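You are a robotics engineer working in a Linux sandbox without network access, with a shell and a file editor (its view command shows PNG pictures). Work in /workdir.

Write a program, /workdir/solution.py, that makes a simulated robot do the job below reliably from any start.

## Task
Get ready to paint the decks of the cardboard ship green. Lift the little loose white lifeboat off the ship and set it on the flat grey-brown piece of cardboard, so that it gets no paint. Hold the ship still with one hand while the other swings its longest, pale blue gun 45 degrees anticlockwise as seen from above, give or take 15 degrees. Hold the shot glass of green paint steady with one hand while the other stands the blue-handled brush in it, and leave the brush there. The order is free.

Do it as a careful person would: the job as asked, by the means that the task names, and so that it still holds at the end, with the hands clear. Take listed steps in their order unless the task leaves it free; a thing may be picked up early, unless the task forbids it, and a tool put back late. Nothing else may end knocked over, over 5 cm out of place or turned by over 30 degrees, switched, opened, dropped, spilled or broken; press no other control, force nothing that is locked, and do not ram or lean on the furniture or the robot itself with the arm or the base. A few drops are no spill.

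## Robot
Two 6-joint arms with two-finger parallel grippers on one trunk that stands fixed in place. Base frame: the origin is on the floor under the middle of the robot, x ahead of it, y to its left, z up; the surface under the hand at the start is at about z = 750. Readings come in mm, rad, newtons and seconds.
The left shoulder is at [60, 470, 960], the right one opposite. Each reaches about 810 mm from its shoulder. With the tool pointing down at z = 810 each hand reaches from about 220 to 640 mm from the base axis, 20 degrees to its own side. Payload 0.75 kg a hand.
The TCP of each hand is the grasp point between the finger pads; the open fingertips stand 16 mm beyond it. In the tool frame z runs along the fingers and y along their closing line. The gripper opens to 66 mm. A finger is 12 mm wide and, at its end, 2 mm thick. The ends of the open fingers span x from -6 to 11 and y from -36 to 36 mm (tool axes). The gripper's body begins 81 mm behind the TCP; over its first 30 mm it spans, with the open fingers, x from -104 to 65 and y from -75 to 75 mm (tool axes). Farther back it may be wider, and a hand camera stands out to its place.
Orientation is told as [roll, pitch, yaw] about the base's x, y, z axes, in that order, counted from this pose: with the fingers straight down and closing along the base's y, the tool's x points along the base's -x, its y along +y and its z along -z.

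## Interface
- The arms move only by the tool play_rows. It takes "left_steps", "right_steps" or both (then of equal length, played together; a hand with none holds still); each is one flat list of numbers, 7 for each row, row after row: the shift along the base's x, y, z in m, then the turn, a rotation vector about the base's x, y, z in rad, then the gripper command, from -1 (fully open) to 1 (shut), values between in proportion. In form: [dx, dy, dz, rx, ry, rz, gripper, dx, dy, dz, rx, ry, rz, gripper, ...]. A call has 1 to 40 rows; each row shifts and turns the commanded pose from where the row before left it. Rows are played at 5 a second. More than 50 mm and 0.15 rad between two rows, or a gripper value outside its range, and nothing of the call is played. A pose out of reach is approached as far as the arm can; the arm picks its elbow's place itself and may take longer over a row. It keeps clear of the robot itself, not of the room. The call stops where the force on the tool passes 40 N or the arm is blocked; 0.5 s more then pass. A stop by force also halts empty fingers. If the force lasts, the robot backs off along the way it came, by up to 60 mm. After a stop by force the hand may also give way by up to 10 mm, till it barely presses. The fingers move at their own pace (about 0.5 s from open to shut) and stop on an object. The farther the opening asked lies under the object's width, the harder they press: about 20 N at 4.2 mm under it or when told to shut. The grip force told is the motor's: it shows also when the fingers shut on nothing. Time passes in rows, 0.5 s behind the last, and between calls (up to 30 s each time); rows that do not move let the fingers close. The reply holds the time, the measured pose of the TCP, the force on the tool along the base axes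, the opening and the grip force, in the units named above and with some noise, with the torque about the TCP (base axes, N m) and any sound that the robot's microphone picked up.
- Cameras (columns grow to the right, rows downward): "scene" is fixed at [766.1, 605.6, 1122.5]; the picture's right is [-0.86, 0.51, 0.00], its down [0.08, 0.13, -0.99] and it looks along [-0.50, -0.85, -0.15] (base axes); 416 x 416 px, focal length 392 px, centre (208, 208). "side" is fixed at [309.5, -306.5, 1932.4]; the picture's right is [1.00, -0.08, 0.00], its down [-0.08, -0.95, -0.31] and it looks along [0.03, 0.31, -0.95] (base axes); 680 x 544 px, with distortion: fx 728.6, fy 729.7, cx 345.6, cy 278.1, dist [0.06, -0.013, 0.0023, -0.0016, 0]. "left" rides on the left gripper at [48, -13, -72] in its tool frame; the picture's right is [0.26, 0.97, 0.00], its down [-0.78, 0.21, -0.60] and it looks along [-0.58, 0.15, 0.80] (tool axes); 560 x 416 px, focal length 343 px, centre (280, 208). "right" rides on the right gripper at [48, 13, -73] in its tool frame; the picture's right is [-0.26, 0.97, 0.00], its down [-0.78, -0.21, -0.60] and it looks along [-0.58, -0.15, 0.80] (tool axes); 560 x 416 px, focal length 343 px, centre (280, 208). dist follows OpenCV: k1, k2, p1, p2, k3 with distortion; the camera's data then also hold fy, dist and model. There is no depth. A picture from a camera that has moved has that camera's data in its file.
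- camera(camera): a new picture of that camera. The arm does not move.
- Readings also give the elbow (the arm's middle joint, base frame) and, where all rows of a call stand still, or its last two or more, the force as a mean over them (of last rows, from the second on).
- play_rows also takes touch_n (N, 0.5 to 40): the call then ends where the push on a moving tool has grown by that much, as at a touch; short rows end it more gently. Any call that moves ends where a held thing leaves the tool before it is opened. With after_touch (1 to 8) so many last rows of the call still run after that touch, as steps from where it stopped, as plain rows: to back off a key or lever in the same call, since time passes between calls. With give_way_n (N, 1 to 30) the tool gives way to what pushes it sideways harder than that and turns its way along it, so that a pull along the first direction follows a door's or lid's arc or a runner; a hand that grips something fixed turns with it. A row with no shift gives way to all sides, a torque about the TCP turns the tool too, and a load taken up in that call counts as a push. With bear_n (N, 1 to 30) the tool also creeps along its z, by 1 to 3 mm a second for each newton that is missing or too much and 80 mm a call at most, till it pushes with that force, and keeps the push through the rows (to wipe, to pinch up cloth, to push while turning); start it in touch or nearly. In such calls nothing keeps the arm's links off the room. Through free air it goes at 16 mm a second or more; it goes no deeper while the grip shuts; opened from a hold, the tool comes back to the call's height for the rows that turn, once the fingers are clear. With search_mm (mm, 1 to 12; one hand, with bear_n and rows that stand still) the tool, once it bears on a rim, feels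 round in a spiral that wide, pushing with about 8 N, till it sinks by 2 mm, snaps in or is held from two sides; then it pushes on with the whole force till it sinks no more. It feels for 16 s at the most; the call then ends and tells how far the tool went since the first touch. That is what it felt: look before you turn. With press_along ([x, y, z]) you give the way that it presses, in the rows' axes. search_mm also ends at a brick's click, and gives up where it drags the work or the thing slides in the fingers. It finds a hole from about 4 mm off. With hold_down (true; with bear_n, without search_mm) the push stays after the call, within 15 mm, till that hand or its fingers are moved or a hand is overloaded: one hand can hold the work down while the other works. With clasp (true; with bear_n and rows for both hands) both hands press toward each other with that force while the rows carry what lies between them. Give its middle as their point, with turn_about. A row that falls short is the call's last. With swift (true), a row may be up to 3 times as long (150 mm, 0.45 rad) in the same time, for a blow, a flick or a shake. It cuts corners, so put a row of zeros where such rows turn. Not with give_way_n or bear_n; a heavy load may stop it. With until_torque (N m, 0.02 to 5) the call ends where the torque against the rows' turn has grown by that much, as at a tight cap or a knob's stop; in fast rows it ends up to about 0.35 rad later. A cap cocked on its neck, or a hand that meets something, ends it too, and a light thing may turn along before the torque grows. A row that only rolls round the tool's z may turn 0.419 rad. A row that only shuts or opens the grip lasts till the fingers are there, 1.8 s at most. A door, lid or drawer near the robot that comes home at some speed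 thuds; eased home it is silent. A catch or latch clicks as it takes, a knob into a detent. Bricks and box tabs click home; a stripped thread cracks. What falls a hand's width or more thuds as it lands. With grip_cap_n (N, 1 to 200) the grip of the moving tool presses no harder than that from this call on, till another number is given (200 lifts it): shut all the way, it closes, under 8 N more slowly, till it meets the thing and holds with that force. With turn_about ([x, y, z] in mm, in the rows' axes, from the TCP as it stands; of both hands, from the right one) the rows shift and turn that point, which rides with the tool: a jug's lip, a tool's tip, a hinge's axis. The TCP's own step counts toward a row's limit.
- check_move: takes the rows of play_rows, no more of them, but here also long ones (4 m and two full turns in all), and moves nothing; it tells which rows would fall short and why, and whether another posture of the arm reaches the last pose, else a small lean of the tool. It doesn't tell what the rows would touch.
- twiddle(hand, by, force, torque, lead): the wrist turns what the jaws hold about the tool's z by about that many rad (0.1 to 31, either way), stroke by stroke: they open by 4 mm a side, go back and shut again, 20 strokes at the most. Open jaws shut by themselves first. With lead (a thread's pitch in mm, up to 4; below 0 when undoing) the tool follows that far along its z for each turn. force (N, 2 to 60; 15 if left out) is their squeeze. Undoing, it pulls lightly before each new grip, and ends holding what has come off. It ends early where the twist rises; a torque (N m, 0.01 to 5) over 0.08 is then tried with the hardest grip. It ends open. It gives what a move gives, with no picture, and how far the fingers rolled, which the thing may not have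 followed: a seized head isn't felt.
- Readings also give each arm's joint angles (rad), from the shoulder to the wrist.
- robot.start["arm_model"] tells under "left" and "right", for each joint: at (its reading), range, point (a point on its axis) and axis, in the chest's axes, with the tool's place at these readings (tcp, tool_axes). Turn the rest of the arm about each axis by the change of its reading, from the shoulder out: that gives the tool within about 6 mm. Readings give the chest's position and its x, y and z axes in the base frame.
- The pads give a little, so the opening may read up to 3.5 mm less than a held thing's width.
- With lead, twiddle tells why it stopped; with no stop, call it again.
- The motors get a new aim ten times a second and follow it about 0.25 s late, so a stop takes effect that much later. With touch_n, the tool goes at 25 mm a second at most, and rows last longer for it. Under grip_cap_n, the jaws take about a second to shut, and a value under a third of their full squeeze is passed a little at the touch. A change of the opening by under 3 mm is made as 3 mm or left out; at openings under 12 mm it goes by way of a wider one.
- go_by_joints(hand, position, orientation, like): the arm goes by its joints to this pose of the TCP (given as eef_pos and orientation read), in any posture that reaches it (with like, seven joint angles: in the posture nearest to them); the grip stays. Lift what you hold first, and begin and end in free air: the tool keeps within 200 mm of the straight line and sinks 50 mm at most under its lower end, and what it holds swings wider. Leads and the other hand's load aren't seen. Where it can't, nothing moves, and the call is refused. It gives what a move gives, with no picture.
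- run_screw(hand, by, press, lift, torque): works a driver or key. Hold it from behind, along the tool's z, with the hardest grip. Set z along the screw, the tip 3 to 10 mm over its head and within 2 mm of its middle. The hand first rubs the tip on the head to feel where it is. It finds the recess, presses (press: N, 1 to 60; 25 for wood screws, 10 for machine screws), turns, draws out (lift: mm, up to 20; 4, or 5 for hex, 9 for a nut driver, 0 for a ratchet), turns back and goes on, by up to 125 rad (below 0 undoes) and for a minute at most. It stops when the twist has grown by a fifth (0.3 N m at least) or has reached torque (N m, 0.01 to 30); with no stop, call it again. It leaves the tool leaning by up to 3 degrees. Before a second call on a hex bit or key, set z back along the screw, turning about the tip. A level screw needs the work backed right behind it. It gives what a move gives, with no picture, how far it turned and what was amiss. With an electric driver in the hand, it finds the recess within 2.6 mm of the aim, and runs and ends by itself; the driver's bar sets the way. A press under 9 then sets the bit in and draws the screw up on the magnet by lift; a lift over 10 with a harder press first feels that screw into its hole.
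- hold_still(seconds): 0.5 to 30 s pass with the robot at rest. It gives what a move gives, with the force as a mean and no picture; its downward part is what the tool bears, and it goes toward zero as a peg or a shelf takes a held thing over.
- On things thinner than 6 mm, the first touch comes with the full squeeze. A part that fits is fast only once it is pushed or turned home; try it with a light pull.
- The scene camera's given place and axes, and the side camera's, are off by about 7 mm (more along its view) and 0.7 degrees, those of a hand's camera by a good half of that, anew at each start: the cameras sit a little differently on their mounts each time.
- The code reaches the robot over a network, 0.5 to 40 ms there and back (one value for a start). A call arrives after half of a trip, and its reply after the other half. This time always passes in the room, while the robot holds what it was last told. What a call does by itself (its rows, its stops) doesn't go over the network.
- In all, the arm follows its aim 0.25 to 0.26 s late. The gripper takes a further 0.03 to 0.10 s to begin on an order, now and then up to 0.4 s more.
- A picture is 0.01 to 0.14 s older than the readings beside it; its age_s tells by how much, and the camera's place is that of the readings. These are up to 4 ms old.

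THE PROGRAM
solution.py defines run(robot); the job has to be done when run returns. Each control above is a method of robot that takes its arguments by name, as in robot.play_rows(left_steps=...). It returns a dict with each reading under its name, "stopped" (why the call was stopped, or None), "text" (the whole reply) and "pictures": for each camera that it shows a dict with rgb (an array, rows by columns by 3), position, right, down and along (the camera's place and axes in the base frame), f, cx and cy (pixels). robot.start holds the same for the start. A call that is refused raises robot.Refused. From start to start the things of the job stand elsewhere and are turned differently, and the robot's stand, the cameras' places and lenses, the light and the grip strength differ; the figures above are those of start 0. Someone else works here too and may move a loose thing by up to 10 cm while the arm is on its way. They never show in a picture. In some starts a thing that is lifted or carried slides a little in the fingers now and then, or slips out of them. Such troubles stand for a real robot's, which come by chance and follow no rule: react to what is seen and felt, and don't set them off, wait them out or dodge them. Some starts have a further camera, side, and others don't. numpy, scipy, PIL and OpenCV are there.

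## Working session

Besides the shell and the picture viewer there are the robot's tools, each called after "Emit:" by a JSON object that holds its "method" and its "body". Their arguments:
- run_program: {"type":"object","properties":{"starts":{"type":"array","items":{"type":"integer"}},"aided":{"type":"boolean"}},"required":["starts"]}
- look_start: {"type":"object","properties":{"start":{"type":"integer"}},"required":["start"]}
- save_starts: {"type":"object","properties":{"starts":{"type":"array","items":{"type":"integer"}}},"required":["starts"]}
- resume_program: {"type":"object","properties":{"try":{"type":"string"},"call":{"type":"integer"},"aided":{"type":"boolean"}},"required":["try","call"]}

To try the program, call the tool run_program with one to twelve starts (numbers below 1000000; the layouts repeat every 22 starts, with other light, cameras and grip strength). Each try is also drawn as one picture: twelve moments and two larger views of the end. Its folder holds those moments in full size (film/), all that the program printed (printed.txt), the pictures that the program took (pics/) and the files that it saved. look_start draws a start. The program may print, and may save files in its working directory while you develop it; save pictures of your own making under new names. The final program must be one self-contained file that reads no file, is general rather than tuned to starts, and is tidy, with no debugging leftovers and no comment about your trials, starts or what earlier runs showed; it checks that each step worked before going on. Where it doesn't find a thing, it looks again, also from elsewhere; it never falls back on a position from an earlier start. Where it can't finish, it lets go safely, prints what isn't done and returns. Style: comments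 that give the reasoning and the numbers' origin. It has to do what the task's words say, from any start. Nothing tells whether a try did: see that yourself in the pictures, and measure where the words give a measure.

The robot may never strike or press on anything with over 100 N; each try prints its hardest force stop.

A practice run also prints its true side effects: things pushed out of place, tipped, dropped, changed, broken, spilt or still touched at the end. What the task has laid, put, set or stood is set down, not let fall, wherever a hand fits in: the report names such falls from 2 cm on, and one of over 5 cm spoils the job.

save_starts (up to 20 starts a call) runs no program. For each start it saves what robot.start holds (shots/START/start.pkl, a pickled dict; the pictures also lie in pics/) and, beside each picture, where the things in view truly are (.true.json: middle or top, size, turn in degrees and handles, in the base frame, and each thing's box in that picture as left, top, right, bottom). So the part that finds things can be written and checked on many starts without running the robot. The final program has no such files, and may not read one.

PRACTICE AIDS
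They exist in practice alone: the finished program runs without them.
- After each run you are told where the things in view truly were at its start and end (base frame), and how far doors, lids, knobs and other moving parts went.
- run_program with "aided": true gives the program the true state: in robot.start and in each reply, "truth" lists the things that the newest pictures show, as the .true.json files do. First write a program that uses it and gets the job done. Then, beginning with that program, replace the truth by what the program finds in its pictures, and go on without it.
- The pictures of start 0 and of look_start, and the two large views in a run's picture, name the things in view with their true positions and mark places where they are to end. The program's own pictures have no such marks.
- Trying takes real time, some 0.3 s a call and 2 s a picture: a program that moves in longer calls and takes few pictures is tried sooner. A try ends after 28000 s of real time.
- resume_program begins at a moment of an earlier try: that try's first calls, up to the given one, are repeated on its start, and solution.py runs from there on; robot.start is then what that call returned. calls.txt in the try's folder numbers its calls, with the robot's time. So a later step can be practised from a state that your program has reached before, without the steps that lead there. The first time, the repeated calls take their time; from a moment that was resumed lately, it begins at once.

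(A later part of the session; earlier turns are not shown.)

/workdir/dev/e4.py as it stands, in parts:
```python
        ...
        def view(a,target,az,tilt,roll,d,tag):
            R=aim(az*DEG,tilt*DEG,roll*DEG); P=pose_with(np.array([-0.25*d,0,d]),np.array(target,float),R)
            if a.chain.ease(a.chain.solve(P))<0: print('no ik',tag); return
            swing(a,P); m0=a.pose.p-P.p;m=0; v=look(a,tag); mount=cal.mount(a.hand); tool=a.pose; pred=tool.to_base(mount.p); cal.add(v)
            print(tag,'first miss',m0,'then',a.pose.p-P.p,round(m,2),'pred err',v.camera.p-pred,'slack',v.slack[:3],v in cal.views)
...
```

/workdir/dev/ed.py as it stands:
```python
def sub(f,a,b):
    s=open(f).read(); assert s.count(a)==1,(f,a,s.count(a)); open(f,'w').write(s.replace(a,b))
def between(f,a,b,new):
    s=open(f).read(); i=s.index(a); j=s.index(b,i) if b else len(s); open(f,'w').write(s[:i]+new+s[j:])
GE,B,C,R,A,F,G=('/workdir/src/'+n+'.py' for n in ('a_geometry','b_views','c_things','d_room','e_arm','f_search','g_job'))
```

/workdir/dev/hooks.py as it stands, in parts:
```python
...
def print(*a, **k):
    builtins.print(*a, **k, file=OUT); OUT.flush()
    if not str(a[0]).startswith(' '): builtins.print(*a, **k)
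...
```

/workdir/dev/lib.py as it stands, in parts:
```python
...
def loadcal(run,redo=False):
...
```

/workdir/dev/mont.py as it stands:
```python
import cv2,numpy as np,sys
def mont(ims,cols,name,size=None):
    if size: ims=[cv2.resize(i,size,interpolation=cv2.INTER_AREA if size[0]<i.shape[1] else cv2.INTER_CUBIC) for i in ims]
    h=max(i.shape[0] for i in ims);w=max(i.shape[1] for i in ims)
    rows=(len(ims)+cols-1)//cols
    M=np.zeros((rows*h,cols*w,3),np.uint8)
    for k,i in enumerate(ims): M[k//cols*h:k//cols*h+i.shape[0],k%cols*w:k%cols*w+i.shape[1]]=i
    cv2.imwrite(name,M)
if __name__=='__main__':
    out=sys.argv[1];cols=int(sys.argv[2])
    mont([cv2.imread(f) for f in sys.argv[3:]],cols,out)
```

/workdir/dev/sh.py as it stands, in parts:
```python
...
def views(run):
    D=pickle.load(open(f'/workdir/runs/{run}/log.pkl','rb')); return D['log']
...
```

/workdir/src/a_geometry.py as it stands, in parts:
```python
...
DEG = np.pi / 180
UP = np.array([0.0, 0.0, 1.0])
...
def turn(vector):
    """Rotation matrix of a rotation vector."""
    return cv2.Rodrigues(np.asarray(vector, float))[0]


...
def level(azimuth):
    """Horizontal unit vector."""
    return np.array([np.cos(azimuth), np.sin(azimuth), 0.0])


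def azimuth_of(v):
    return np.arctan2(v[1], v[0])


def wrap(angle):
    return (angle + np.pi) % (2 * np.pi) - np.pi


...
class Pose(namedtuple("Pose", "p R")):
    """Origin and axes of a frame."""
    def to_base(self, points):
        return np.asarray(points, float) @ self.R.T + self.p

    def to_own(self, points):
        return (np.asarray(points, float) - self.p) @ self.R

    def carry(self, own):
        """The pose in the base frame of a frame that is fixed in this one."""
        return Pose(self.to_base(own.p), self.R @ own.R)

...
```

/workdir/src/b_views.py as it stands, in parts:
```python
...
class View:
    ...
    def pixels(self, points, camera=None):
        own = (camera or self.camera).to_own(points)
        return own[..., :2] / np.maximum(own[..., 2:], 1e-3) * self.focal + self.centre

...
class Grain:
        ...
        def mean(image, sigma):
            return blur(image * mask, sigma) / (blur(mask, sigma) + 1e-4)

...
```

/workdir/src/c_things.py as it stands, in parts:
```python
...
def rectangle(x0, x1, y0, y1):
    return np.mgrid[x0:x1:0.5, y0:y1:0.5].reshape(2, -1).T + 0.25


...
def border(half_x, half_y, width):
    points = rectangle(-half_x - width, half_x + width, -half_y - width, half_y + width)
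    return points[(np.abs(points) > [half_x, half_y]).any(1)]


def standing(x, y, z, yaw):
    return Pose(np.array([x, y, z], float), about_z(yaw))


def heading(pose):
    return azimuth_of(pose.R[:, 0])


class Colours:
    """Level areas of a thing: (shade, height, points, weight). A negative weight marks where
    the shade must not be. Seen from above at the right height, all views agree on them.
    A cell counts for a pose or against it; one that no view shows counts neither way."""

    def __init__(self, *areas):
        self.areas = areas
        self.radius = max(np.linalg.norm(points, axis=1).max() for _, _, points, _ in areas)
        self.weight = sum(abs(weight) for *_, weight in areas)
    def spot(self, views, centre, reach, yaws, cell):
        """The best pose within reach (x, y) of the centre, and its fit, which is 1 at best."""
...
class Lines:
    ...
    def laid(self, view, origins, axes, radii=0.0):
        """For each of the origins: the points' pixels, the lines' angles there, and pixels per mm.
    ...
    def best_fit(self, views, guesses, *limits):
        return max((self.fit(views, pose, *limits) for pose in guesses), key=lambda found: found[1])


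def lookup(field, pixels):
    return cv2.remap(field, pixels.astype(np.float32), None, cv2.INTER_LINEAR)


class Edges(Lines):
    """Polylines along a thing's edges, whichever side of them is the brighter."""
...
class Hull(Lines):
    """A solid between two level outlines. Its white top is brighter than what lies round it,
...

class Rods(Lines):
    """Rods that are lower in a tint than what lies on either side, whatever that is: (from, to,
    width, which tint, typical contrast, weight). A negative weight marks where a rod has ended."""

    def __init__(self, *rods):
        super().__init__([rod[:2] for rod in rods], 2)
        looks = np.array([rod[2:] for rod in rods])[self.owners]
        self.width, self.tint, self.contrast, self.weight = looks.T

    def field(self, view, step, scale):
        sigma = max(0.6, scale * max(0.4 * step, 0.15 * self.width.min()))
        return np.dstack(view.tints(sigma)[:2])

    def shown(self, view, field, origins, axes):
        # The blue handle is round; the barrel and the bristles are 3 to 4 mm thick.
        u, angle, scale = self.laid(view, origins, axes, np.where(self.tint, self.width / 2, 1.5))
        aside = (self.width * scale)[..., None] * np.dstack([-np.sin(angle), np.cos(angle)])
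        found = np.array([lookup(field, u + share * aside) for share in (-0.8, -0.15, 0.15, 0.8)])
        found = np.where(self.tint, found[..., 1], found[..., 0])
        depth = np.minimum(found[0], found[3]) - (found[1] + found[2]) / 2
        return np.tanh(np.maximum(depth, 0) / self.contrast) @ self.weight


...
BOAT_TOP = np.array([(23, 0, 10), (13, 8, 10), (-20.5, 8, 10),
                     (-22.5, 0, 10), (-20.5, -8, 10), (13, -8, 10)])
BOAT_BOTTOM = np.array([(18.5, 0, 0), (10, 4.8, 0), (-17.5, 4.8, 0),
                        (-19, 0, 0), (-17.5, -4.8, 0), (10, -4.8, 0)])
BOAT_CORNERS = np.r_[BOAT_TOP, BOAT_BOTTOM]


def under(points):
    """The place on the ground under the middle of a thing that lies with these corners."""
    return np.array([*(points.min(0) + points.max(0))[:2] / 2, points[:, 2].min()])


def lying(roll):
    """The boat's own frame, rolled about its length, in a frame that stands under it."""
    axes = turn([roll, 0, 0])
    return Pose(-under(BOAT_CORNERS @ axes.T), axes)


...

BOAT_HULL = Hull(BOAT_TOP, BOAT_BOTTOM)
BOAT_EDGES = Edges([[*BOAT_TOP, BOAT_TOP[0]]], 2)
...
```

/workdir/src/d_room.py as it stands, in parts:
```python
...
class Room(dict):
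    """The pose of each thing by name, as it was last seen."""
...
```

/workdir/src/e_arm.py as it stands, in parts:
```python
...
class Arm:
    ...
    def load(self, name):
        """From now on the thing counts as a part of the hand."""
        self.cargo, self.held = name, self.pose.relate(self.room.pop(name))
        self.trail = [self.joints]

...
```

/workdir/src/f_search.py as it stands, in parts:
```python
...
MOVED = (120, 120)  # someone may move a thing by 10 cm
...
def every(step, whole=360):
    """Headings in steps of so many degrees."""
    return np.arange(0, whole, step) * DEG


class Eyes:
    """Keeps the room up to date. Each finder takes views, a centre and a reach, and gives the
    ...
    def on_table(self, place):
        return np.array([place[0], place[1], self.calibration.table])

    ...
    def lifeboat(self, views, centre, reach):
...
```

```bash
cd /workdir/dev; cat > h2.py <<'EOF'
from lib import *
import time
SIDE=np.arctan2(10,3.2)
class Solid(Edges):
    def __init__(self,lie,spacing=3):
        top,bottom=lie.to_base(BOAT_TOP),lie.to_base(BOAT_BOTTOM); up=lie.R[:,2]; self.lie=lie
        sides = np.cross(bottom - top, np.roll(top, -1, 0) - top)
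        edges, faces = [], []
        for k in range(len(top)):
            edges += [(top[k - 1], top[k]), (bottom[k - 1], bottom[k]), (top[k], bottom[k])]
            faces += [(up, sides[k - 1]), (sides[k - 1], -up), (sides[k], sides[k - 1])]
        super().__init__(edges, spacing)
        self.faces = np.array(faces)[self.owners]
    def shown(self, view, field, origins, axes):
        u, angle, _ = self.laid(view, origins, axes)
        found = lookup(field, u)
        facing = np.einsum("ok,pfk->opf", (view.camera.p - origins[:, 0]) @ axes, self.faces) > 0
        w=facing.any(2)
        return len(self.points)*((found[..., 0] * np.cos(2 * angle) + found[..., 1] * np.sin(2 * angle))*w).sum(1)/w.sum(1)
ROLLS=(0,SIDE,-SIDE,np.pi); M=[Solid(lying(r)) for r in ROLLS]
S=[s for s in pickle.load(open('/workdir/dev/tipset.pkl','rb')) if s['far']]
def kind(b):
    return 'up' if b.R[2,2]>.9 else 'down' if b.R[2,2]<-.9 else 'side%+d'%np.sign(b.R[1,2]+.3*b.R[0,2])
if __name__=='__main__':
  for s in S[int(sys.argv[1])::2]:
    cal,V,D=loadcal(s['run']); b=Pose(*s['boat']); views=[V[k] for k in s['far']]
    g=standing(*under(b.to_base(BOAT_CORNERS)),heading(b)); t=time.time(); res=[]
    for m in M:
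        pose,fit=m.best_fit(views,[g.carry(standing(0,0,0,y)) for y in (0,np.pi)],(10,12,0),15*DEG,1.5)
        res.append((fit,pose.carry(m.lie)))
    res.sort(key=lambda r:-r[0]); best=res[0][1]
    other=[r for r in res if kind(r[1])!=kind(b)][0]; right=[r for r in res if kind(r[1])==kind(b)]
    print(s['run'][-3:],s['far'][0],kind(b),'OK ' if kind(best)==kind(b) else 'BAD','right %.2f'%right[0][0],'other %.2f'%other[0],kind(other[1]),'err',g.to_own(right[0][1].to_base([0,0,8.5])).round(1)-g.to_own(b.to_base([0,0,8.5])).round(1),round(wrap(2*(heading(right[0][1])-heading(b)))/2/DEG),'%.0fs'%(time.time()-t),flush=True)
EOF
for k in 0 1; do python -W ignore h2.py $k > /tmp/h$k.txt 2>&1 & done; wait; cat /tmp/h[01].txt | sort
```

```text
103 17 side-1 OK  right 0.65 other 0.53 side+1 err [-0.3 -0.1  0. ] -1 2s
103 22 down OK  right 0.63 other 0.52 side+1 err [-0.2 -1.   0. ] 0 2s
103 26 side+1 OK  right 0.71 other 0.53 side-1 err [-0.7  0.4  0. ] 0 2s
103 30 up OK  right 0.74 other 0.48 side+1 err [-1.2  2.1  0. ] 1 2s
105 17 side-1 OK  right 0.66 other 0.54 up err [0.6 1.2 0. ] 4 2s
106 17 side-1 OK  right 0.63 other 0.50 side+1 err [-0.8  1.   0. ] 0 2s
111 18 side-1 OK  right 0.63 other 0.54 side+1 err [1.2 1.  0. ] 0 2s
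112 16 side+1 OK  right 0.71 other 0.43 down err [ 0.2 -0.5  0. ] 0 2s
112 20 side-1 OK  right 0.74 other 0.58 side+1 err [-0.4 -0.9  0. ] 0 1s
112 24 down OK  right 0.66 other 0.50 side-1 err [-2.3  0.8  0. ] 0 1s
113 16 side-1 OK  right 0.69 other 0.57 side+1 err [-0.3 -1.8  0. ] -1 1s
113 20 side+1 OK  right 0.52 other 0.38 up err [-7.4  1.4  0. ] 1 1s
115 16 side-1 OK  right 0.64 other 0.50 side+1 err [-2.   1.2  0. ] 0 1s
115 21 side+1 OK  right 0.62 other 0.40 up err [-6.6 -0.2  0. ] -1 1s
115 25 down OK  right 0.63 other 0.49 side+1 err [-1.1  1.4  0. ] 0 1s
115 29 down OK  right 0.57 other 0.48 up err [-0.5  0.5  0. ] -1 1s
118 17 side-1 OK  right 0.55 other 0.37 side+1 err [ 1.1 -0.9  0. ] 0 1s
118 21 side-1 OK  right 0.63 other 0.45 up err [-2.9  1.4  0. ] -1 1s
120 16 side-1 OK  right 0.65 other 0.50 side+1 err [-3.5 -0.8  0. ] 0 1s
120 20 side-1 OK  right 0.70 other 0.42 down err [ 0.6 -1.6  0. ] -1 1s
120 24 down OK  right 0.64 other 0.45 side+1 err [-0.3  1.4  0. ] -1 1s
120 28 down OK  right 0.51 other 0.41 side-1 err [-0.7  1.   0. ] -1 1s
120 32 side-1 OK  right 0.70 other 0.45 up err [ 0.4 -0.5  0. ] 0 1s
120 36 up OK  right 0.65 other 0.40 side-1 err [-0.3 -0.4  0. ] -1 1s
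124 16 side-1 OK  right 0.62 other 0.51 side+1 err [1.2 2.3 0. ] -1 1s
124 20 side-1 OK  right 0.62 other 0.46 side+1 err [-3.  -2.6  0. ] -4 1s
124 24 down BAD right 0.50 other 0.53 side+1 err [-4.1  0.7  0. ] -3 1s
124 28 down BAD right 0.49 other 0.52 up err [-1.6  1.7  0. ] -3 1s
126 16 side+1 OK  right 0.68 other 0.45 up err [0.1 2.  0. ] 0 2s
126 20 side-1 OK  right 0.65 other 0.51 side+1 err [-1.7  1.1  0. ] 0 1s
126 24 down OK  right 0.45 other 0.31 up err [1.5 0.6 0. ] -1 2s
128 16 side-1 OK  right 0.63 other 0.49 side+1 err [2.8 2.  0. ] 0 2s
128 20 side+1 OK  right 0.56 other 0.41 up err [-9.3  1.   0. ] 1 1s
```

```bash
cd /workdir/dev; cat > h3.py <<'EOF'
from h2 import *
ims=[]
for s in S:
    if f"{s['run'][-3:]}:{s['far'][0]}" not in sys.argv[1:]: continue
    cal,V,D=loadcal(s['run']); b=Pose(*s['boat']); views=[V[k] for k in s['far']]
    g=standing(*under(b.to_base(BOAT_CORNERS)),heading(b)); res=[]
    for m in M:
        pose,fit=m.best_fit(views,[g.carry(standing(0,0,0,y)) for y in (0,np.pi)],(10,12,0),15*DEG,1.5); res.append((fit,pose.carry(m.lie)))
    best=max(res,key=lambda r:r[0])[1]
    for k in s['far']+s['near'][:1]:
        v=V[k]; z=3 if k in s['far'] else 2
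        im=cv2.resize(bgr(v),None,fx=z,fy=z,interpolation=cv2.INTER_CUBIC)
        for P,col in ((b,(0,0,255)),(best,(0,255,0))):
            u=(v.pixels(P.to_base(BOAT_CORNERS))+.5)*z-.5
            for p in u: cv2.circle(im,tuple(int(x) for x in p),2,col,-1)
        c=u.mean(0); ims.append(cv2.warpAffine(im,np.float32([[1,0,170-c[0]],[0,1,110-c[1]]]),(340,220)))
mont(ims,4,'/tmp/m.png')
EOF
python -W ignore h3.py 113:20 115:21 128:20 124:24 124:28
```

```text
(no output)
```

View /tmp/m.png

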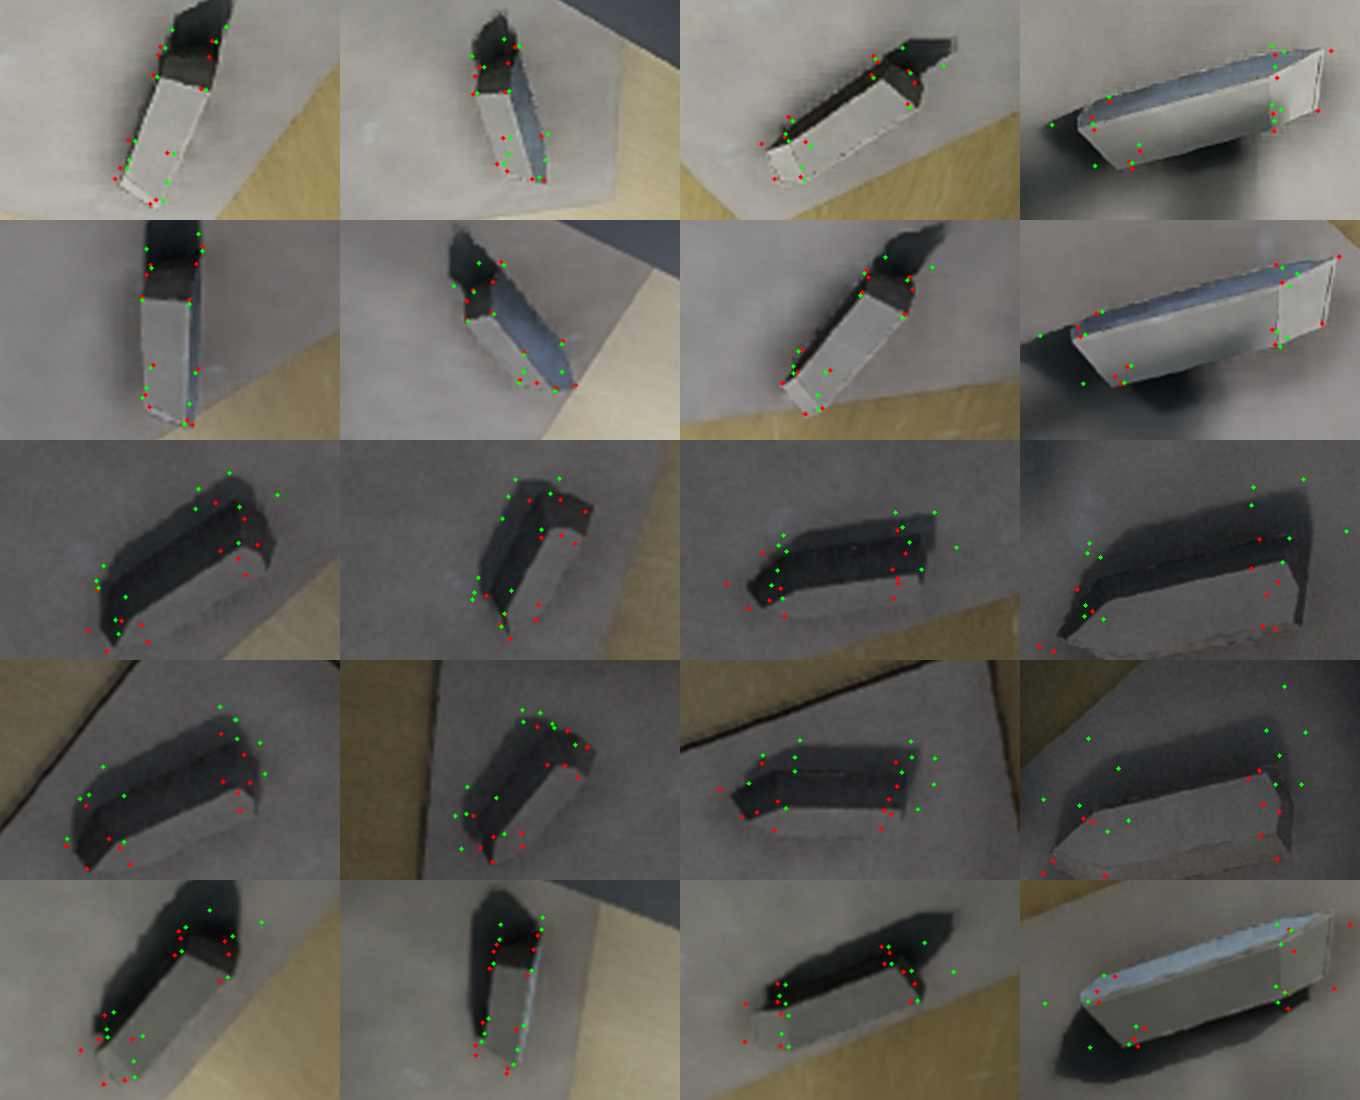

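```bash
cd /workdir/dev; cat > h4.py <<'EOF'
from h2 import *
PB=Colours(("pale", 8, rectangle(-18, 18, -4, 4), 1),("pale", 8, border(28, 14, 8), -1))
for s in S[int(sys.argv[1])::2]:
    cal,V,D=loadcal(s['run']); b=Pose(*s['boat']); views=[V[k] for k in s['far']]
    room=Room({n:Pose(*p) for n,p in s['room'].items()}); E=Eyes([],cal,room)
    u=under(b.to_base(BOAT_CORNERS)); rng=np.random.default_rng(s['far'][0]); c=u+[*rng.uniform(-40,40,2),0]
    onp=(np.abs(room['panel'].to_own(u)[:2])<[80,50]).all()
    old=[int(E.lifeboat(v,c,MOVED) is not None) for v in [[v] for v in views]+[views]+[[V[k]] for k in s['near'][:1]]]
    sp,f=PB.spot(views[:2],E.on_table(c),MOVED,every(10,180),2)
    out=[]
    for n in (2,3):
        t=time.time(); res=[]
        for m in M[1:]:
            pose,fit=m.fit(views[:n],standing(*E.on_table(c)+UP,0),(80,80,0),np.pi,3); res.append((fit,pose.carry(m.lie)))
        fit,p=max(res,key=lambda r:r[0])
        out.append('%s %.2f d%.0f %.0fs'%('OK ' if kind(p)==kind(b) else 'BAD',fit,np.linalg.norm(p.to_base([0,0,5])-b.to_base([0,0,5])),time.time()-t))
    print(s['run'][-3:],s['far'][0],kind(b),'panel' if onp else 'table','old',old,'blot %.2f d%.0f'%(f,np.linalg.norm(sp.p-u)),*out,sep=' | ',flush=True)
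EOF
for k in 0 1; do python -W ignore h4.py $k > /tmp/h$k.txt 2>&1 & done; wait; cat /tmp/h[01].txt | sort
```

```text
103 | 17 | side-1 | panel | old | [1, 0, 1, 0, 0] | blot 0.62 d77 | OK  0.65 d1 8s | OK  0.65 d1 12s
103 | 22 | down | table | old | [0, 0, 0, 0, 0] | blot 0.99 d3 | OK  0.65 d1 8s | OK  0.63 d1 12s
103 | 26 | side+1 | panel | old | [0, 0, 0, 0, 0] | blot 0.62 d67 | OK  0.73 d1 7s | OK  0.68 d1 11s
103 | 30 | up | panel | old | [1, 1, 1, 1] | blot 0.62 d70 | BAD 0.53 d15 8s | BAD 0.49 d15 11s
105 | 17 | side-1 | panel | old | [1, 0, 1, 1, 0] | blot 0.78 d76 | OK  0.65 d2 8s | OK  0.66 d1 11s
106 | 17 | side-1 | panel | old | [1, 1, 1, 0, 0] | blot 0.63 d78 | OK  0.53 d109 8s | OK  0.63 d1 11s
111 | 18 | side-1 | panel | old | [1, 1, 1, 0, 0] | blot 0.69 d147 | OK  0.60 d1 7s | OK  0.63 d1 11s
112 | 16 | side+1 | panel | old | [0, 0, 0, 0, 0] | blot 0.62 d100 | OK  0.69 d2 7s | OK  0.67 d2 11s
112 | 20 | side-1 | table | old | [0, 0, 0, 0, 0] | blot 0.66 d2 | OK  0.72 d1 7s | OK  0.74 d1 10s
112 | 24 | down | table | old | [0, 0, 0, 0, 0] | blot 0.91 d106 | OK  0.67 d3 7s | OK  0.66 d3 10s
113 | 16 | side-1 | table | old | [0, 0, 0, 0, 0] | blot 0.89 d3 | OK  0.66 d2 7s | OK  0.68 d2 12s
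113 | 20 | side+1 | panel | old | [0, 0, 0, 0, 0] | blot 0.77 d65 | OK  0.61 d8 7s | OK  0.55 d8 11s
115 | 16 | side-1 | panel | old | [0, 0, 1, 0] | blot 0.62 d75 | OK  0.68 d2 8s | OK  0.64 d3 13s
115 | 21 | side+1 | panel | old | [0, 0, 0, 0, 0] | blot 0.61 d88 | OK  0.64 d7 8s | OK  0.62 d7 12s
115 | 25 | down | panel | old | [0, 0, 0, 0, 0] | blot 0.62 d95 | OK  0.62 d2 8s | OK  0.63 d2 12s
115 | 29 | down | panel | old | [0, 0, 0, 0, 0] | blot 0.62 d80 | OK  0.57 d1 8s | OK  0.57 d1 12s
118 | 17 | side-1 | panel | old | [0, 0, 1, 0, 0] | blot 0.64 d90 | OK  0.56 d1 7s | OK  0.55 d1 12s
118 | 21 | side-1 | panel | old | [1, 1, 0, 0, 0] | blot 0.66 d86 | OK  0.56 d8 7s | OK  0.62 d3 11s
120 | 16 | side-1 | panel | old | [1, 0, 1, 0, 0] | blot 0.62 d68 | OK  0.65 d5 8s | OK  0.66 d5 12s
120 | 20 | side-1 | table | old | [0, 0, 0, 0, 0] | blot 0.84 d4 | OK  0.55 d76 8s | OK  0.69 d2 12s
120 | 24 | down | table | old | [0, 0, 0, 0, 0] | blot 0.87 d4 | OK  0.58 d6 8s | OK  0.58 d6 12s
120 | 28 | down | panel | old | [0, 0, 0, 0, 0] | blot 0.63 d104 | OK  0.52 d6 8s | OK  0.49 d7 12s
120 | 32 | side-1 | panel | old | [1, 0, 1, 0, 0] | blot 0.65 d151 | OK  0.69 d3 9s | OK  0.71 d3 14s
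120 | 36 | up | panel | old | [1, 1, 1, 1] | blot 0.78 d121 | BAD 0.42 d15 8s | BAD 0.40 d3 12s
124 | 16 | side-1 | panel | old | [1, 0, 1, 0, 0] | blot 0.63 d161 | OK  0.63 d4 9s | OK  0.67 d4 12s
124 | 20 | side-1 | panel | old | [0, 0, 1, 0, 0] | blot 0.62 d53 | OK  0.66 d3 9s | OK  0.66 d3 12s
124 | 24 | down | panel | old | [0, 0, 0, 0, 0] | blot 0.62 d138 | BAD 0.59 d15 8s | OK  0.55 d4 11s
124 | 28 | down | panel | old | [0, 0, 0, 0, 0] | blot 0.61 d39 | BAD 0.56 d114 8s | OK  0.54 d3 12s
126 | 16 | side+1 | panel | old | [0, 0, 0, 0, 0] | blot 0.62 d90 | OK  0.63 d3 8s | OK  0.64 d2 12s
126 | 20 | side-1 | panel | old | [0, 0, 1, 0, 0] | blot 0.62 d68 | OK  0.64 d2 8s | OK  0.65 d2 11s
126 | 24 | down | panel | old | [0, 0, 0, 0, 0] | blot 0.62 d86 | BAD 0.41 d80 8s | OK  0.43 d1 12s
128 | 16 | side-1 | panel | old | [1, 0, 1, 0, 1] | blot 0.64 d133 | OK  0.64 d3 7s | OK  0.62 d3 11s
128 | 20 | side+1 | panel | old | [0, 0, 0, 0, 0] | blot 0.63 d76 | OK  0.63 d9 7s | OK  0.55 d9 11s
```

```bash
cd /workdir; diff <(cat dev/src_025/*.py) <(cat src/*.py) | grep -c '^[<>]'; cat > /tmp/e2.py <<'EOF'
import sys; sys.path.insert(0,'/workdir/dev')
from ed import *
sub(C,'''def heading(pose):
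    return azimuth_of(pose.R[:, 0])
''','''def heading(pose):
    return azimuth_of(pose.R[:, 0])


def under(corners):
    """The place on the ground under the middle of a thing that lies with these corners."""
    return np.array([*(corners.min(0) + corners.max(0))[:2] / 2, corners[:, 2].min()])


def end_for_end(pose):
    return [pose.carry(standing(0, 0, 0, yaw)) for yaw in (0, np.pi)]
''')
between(C,'''def under(points):''','BOAT_HULL = Hull','')
sub(C,'''BOAT_CORNERS = np.r_[BOAT_TOP, BOAT_BOTTOM]


BOAT_HULL = Hull(BOAT_TOP, BOAT_BOTTOM)
''','''BOAT_CORNERS = np.r_[BOAT_TOP, BOAT_BOTTOM]
BOAT_HULL = Hull(BOAT_TOP, BOAT_BOTTOM)
# Upright, on either of its sloping sides, and upside down.
BOAT_LIES = [Solid(BOAT_TOP, BOAT_BOTTOM, roll * DEG) for roll in (0, 72, -72, 180)]
''')
between(C,'''    def shown(self, view, field, origins, axes):
        u, angle, _ = self.laid(view, origins, axes)
        found = lookup(field, u)
        leftward''','class Rods(Lines):','''    def facing(self, view, origins, axes):
        return np.einsum("ok,pfk->opf", (view.camera.p - origins[:, 0]) @ axes, self.faces) > 0

    def shown(self, view, field, origins, axes):
        u, angle, _ = self.laid(view, origins, axes)
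        found = lookup(field, u)
        leftward = found[..., 0] * np.sin(angle) - found[..., 1] * np.cos(angle)
        contrast = (self.facing(view, origins, axes) * np.sign(self.faces[..., 2])) @ [1, -1]
        return len(self.points) * (leftward * contrast).sum(1) / np.abs(contrast).sum(1)


class Solid(Hull):
    """Such a solid rolled about its length, in a frame that stands under it. Any of its faces may
    then be the bright one, so all edges on the camera's side count alike."""
    field = Edges.field

    def __init__(self, top, bottom, roll):
        super().__init__(top, bottom)
        axes = turn([roll, 0, 0])
        self.lie = Pose(-under(np.r_[top, bottom] @ axes.T), axes)  # its own frame in that one
        self.points = self.lie.to_base(self.points)
        self.ways, self.faces = self.ways @ axes.T, self.faces @ axes.T

    def shown(self, view, field, origins, axes):
        u, angle, _ = self.laid(view, origins, axes)
        found, seen = lookup(field, u), self.facing(view, origins, axes).any(2)
        along = found[..., 0] * np.cos(2 * angle) + found[..., 1] * np.sin(2 * angle)
        return len(self.points) * (along * seen).sum(1) / seen.sum(1)


''')
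EOF
python /tmp/e2.py; grep -n "BOAT_" src/c_things.py
cat > dev/h5.py <<'EOF'
# close look with a known lie
from lib import *
import time
SS=[s for s in pickle.load(open('/workdir/dev/tipset.pkl','rb')) if s['near']]
for s in SS[int(sys.argv[1])::2]:
    b=Pose(*s['boat'])
    if b.R[2,2]>.9: continue
    cal,V,D=loadcal(s['run']); v=V[s['near'][0]]; rng=np.random.default_rng(s['near'][0]); out=[]
    g=standing(*under(b.to_base(BOAT_CORNERS)),heading(b))
    for off,reach in ((4,12),(4,40),(25,40),(70,40)):
        a=rng.uniform(0,7); foot=g.carry(standing(*off*level(a),rng.uniform(-3,3)*DEG)); t=time.time(); res=[]
        for m in BOAT_LIES:
            for guess in end_for_end(foot):
                if guess.carry(m.lie).R[:,2]@b.R[:,2]>.9:
                    p,f=m.fit([v],guess,(reach,reach,0),10*DEG,2,toll=0.002); res.append((f,p.carry(m.lie)))
        f,p=max(res,key=lambda r:r[0]); e=g.to_own(p.to_base([0,0,8.5]))-g.to_own(b.to_base([0,0,8.5]))
        out.append('%.2f (%5.1f %5.1f) %3.0f %.0fs'%(f,*e[:2],wrap(2*(heading(p)-heading(b)))/2/DEG,time.time()-t))
    print(s['run'][-3:],s['near'][0],'down' if b.R[2,2]<-.9 else 'side',*out,sep=' | ',flush=True)
EOF
cd dev; for k in 0 1; do python -W ignore h5.py $k > /tmp/h$k.txt 2>&1 & done; wait; cat /tmp/h[01].txt | sort
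```

```text
101
266:BOAT_TOP = np.array([(23, 0, 10), (13, 8, 10), (-20.5, 8, 10),
268:BOAT_BOTTOM = np.array([(18.5, 0, 0), (10, 4.8, 0), (-17.5, 4.8, 0),
270:BOAT_CORNERS = np.r_[BOAT_TOP, BOAT_BOTTOM]
271:BOAT_HULL = Hull(BOAT_TOP, BOAT_BOTTOM)
273:BOAT_LIES = [Solid(BOAT_TOP, BOAT_BOTTOM, roll * DEG) for roll in (0, 72, -72, 180)]
274:BOAT_EDGES = Edges([[*BOAT_TOP, BOAT_TOP[0]]], 2)
275:BOAT_WHITE = np.array(list(itertools.product(range(-17, 13, 3), (-4.5, 0, 4.5), [10])))
276:BOAT_COLOURS = Colours(("white", 8, rectangle(-20, 18, -6, 6), 1),
103 | 20 | side | 0.69 ( -0.6   0.8)  -0 0s | 0.69 ( -0.4   0.9)  -1 0s | 0.64 ( -0.4   0.9)  -1 0s | 0.30 ( 76.8  15.1) -12 0s
103 | 25 | down | 0.59 (  0.2  -0.5)  -0 0s | 0.58 (  0.2  -0.6)  -1 0s | 0.54 ( -0.3  -0.7)  -1 0s | 0.14 ( 53.4  18.0) -23 0s
103 | 29 | side | 0.55 ( -1.0   0.4)   1 0s | 0.55 ( -0.9   0.6)   1 0s | 0.51 ( -1.0   0.5)   2 0s | 0.17 (-68.0  33.0) -11 0s
105 | 20 | side | 0.13 (-10.1  -8.6)   6 0s | 0.44 (-21.4 -18.6)   7 0s | 0.50 (-22.9 -18.8)   8 0s | 0.15 ( 13.9  65.4) -23 0s
106 | 20 | side | 0.61 ( -0.7   2.2)  -0 0s | 0.60 ( -0.8   2.3)   0 0s | 0.55 ( -0.9   2.3)   0 0s | 0.19 ( 18.2   2.6)   2 0s
111 | 21 | side | 0.66 (  1.1   1.1)  -0 0s | 0.66 (  1.1   1.2)   0 0s | 0.61 (  1.2   1.1)   0 0s | 0.09 (-60.0  36.6)   9 0s
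112 | 19 | side | 0.64 ( -0.5  -0.3)  -0 0s | 0.63 ( -0.8  -0.2)   0 0s | 0.59 ( -0.6  -0.3)  -1 0s | 0.24 ( 43.5 -32.2)  16 0s
112 | 23 | side | 0.77 ( -0.5  -1.2)  -0 0s | 0.77 ( -0.5  -1.3)  -1 0s | 0.74 ( -0.5  -1.3)  -1 0s | 0.10 ( 14.9  26.5)   6 0s
112 | 27 | down | 0.70 ( -2.2   1.1)  -0 0s | 0.71 ( -2.2   1.0)  -0 0s | 0.66 ( -2.1   1.0)  -0 0s | 0.04 ( 77.4  -0.6)  -1 0s
113 | 19 | side | 0.75 ( -0.2  -1.7)  -1 0s | 0.75 ( -0.2  -1.7)  -1 0s | 0.71 ( -0.3  -1.6)  -1 0s | 0.31 ( 58.9 -10.6)   7 0s
113 | 23 | side | 0.45 ( -7.5  -2.5)  -7 0s | 0.43 (-10.5  -2.7) -10 0s | 0.43 ( -7.7  -3.2) -11 0s | 0.28 (-26.7  31.0) -11 0s
115 | 19 | side | 0.65 (  0.7   1.1)   1 0s | 0.65 (  0.7   0.9)   1 0s | 0.61 (  0.9   1.0)   0 0s | 0.31 ( 27.2 -22.1)   5 0s
115 | 24 | side | 0.71 ( -1.7  -0.2)  -1 0s | 0.71 ( -1.7   0.1)  -1 0s | 0.57 ( -9.4   0.1)  -0 0s | 0.10 ( 53.4  -0.3)  19 0s
115 | 28 | down | 0.57 ( -1.4  -0.9)  -2 0s | 0.58 ( -1.3  -1.0)  -2 0s | 0.54 ( -1.5  -1.0)  -2 0s | 0.07 ( 63.0  -5.2)  10 0s
115 | 32 | down | 0.49 (  0.7  -0.0)   0 0s | 0.48 (  0.6  -0.1)   1 0s | 0.44 (  0.8  -0.0)   1 0s | 0.16 ( 43.0  24.4)   3 0s
118 | 20 | side | 0.68 (  1.8  -1.1)   1 0s | 0.68 (  2.0  -1.0)   0 0s | 0.64 (  1.9  -1.1)   0 0s | 0.29 ( 60.6   6.6) -21 0s
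118 | 24 | side | 0.61 ( -4.4   2.7)   0 0s | 0.61 ( -4.3   2.6)   0 0s | 0.56 ( -4.4   2.5)   0 0s | 0.18 ( 76.9  -0.6)  17 0s
120 | 19 | side | 0.77 ( -3.3  -0.9)  -0 0s | 0.76 ( -3.3  -1.1)  -1 0s | 0.72 ( -3.4  -1.1)  -1 0s | 0.13 ( 28.8 -31.5)  20 0s
120 | 23 | side | 0.71 ( -0.1  -1.7)  -1 0s | 0.70 ( -0.1  -1.9)  -1 0s | 0.67 (  0.1  -1.9)  -1 0s | -0.00 ( 12.2  70.8)  -2 0s
120 | 27 | down | 0.62 (  0.3   1.1)  -1 0s | 0.63 (  0.4   1.1)  -1 0s | 0.58 (  0.2   1.0)  -1 0s | 0.10 ( 77.3  -3.8)  18 0s
120 | 31 | down | 0.57 ( -0.7   0.9)  -3 0s | 0.56 ( -0.7   0.9)  -3 0s | 0.52 ( -0.5   0.8)  -3 0s | 0.12 ( 74.1  24.6)  -4 0s
120 | 35 | side | 0.73 (  0.8   0.1)  -0 0s | 0.73 (  0.8   0.2)  -0 0s | 0.69 (  0.9   0.2)  -0 0s | 0.26 (-78.0  12.9)  19 0s
124 | 19 | side | 0.67 (  2.0   4.3)  -1 0s | 0.64 (  2.6   4.4)  -1 0s | 0.64 (  1.8   4.4)  -1 0s | 0.19 ( 36.1 -31.8)  -2 0s
124 | 23 | side | 0.54 ( -0.9  -1.2)  -4 0s | 0.52 ( -0.8  -1.1)  -4 0s | 0.49 ( -1.0  -1.2)  -3 0s | -0.00 ( 10.0  69.8)  -2 0s
124 | 27 | down | 0.33 ( -5.3  -0.8)  -5 0s | 0.32 ( -4.9  -0.6)  -3 0s | 0.28 ( -5.2  -0.8)  -5 0s | 0.18 ( 34.2  28.2)  13 0s
124 | 31 | down | 0.46 ( -2.5  -0.7)  -1 0s | 0.40 ( -4.7  -9.9)  -0 0s | 0.38 ( -4.8  -9.9)  -0 0s | 0.31 ( 69.8  10.6)  23 0s
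126 | 19 | side | 0.54 (  0.5   2.1)  -0 0s | 0.54 (  0.4   2.1)   0 0s | 0.50 (  0.4   2.1)  -1 0s | 0.47 ( 27.5 -43.8) -22 0s
126 | 23 | side | 0.67 ( -2.2   1.2)  -0 0s | 0.68 ( -1.6   1.2)   0 0s | 0.63 ( -2.4   1.2)   0 0s | -0.00 ( 10.6  68.8)  -2 0s
126 | 27 | down | 0.57 (  1.4   0.7)  -1 0s | 0.57 (  1.2   0.7)  -1 0s | 0.54 (  1.4   0.7)  -1 0s | 0.36 ( 81.2 -14.9)  23 0s
128 | 19 | side | 0.65 (  3.1   1.7)   2 0s | 0.65 (  2.7   1.6)   1 0s | 0.61 (  3.0   1.8)   1 0s | 0.25 ( 16.6 -33.8) -10 0s
128 | 23 | side | 0.70 ( -3.1   1.6)   3 0s | 0.70 ( -3.2   1.6)   2 0s | 0.66 ( -3.1   1.6)   2 0s | 0.19 ( 10.6  29.4)   5 0s
```

```bash
cd /workdir; ls; ls dev src; wc -l src/*.py; for f in src/*.py; do diff -q $f dev/src_025/$(basename $f); done; cat dev/build.sh
```

```text
__pycache__
dev
pics
runs
shots
solution.py
src
start0
view
dev:
ba.py
ba_005_start2.pkl
ba_005_start3.pkl
base0.py
boatposes.pkl
boatset.pkl
boatset.py
bt.py
bt2.py
bt3.py
bt4.py
bt5.py
build.sh
crop.py
e1.py
e2.py
e3.py
e4.py
e5.py
e6.py
e7.py
ed.py
err.py
f5.py
f6.py
f7.py
fake.py
fing.py
fit.py
g1.py
g2.py
g3.py
h1.py
h2.py
h3.py
h4.py
h5.py
hooks.py
lay.py
legs.py
lib.py
mont.py
o0.txt
o1.txt
ov.py
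plane.py
r1.py
r2.py
r3.py
r4.py
r4b.py
r5.py
r5b.py
recal.py
rect.py
sh.py
show.py
sm.py
solution_014.py
src_014
src_018
src_019
src_021
src_022
src_025
t1.py
t10.py
t11.py
t12.py
t13.py
t14.py
t15.py
t16.py
t17.py
t18.py
t19.py
t2.py
t20.py
t3.py
t4.py
t5.py
t6.py
t7.py
t8.py
t9.py
tab.py
tipset.pkl
tr.py
turn2.pkl
turn3_021.pkl
turn3_022.pkl
turnset.pkl
u1.py
u10.py
u11.py
u12.py
u13.py
u14.py
u2.py
u3.py
u4.py
u5.py
u6.py
u7.py
u8.py
u9.py
v1.py
v2.py
v3.py
v4.py
v5.py
v6.py
v7.py
w1.py
w2.py
w3.py
w4.py
w5.py
w6.py
x1.py
x2.py
x3.py
x4.py
x5.py
y1.py
y2.py
y3.py
y4.py
y5.py
y6.py
y7.py
y8.py
y9.py
z1.py
z2.py

src:
a_geometry.py
b_views.py
c_things.py
d_room.py
e_arm.py
f_search.py
g_job.py
  167 src/a_geometry.py
  377 src/b_views.py
  305 src/c_things.py
   82 src/d_room.py
  217 src/e_arm.py
  232 src/f_search.py
  446 src/g_job.py
 1826 total
Files src/c_things.py and dev/src_025/c_things.py differ
Files src/g_job.py and dev/src_025/g_job.py differ
#!/bin/bash
cd /workdir; if [ -n "$1" ]; then cat src/*.py dev/hooks.py dev/$1.py > solution.py; else cat src/*.py > solution.py; fi; python -m py_compile solution.py && wc -l solution.py
```

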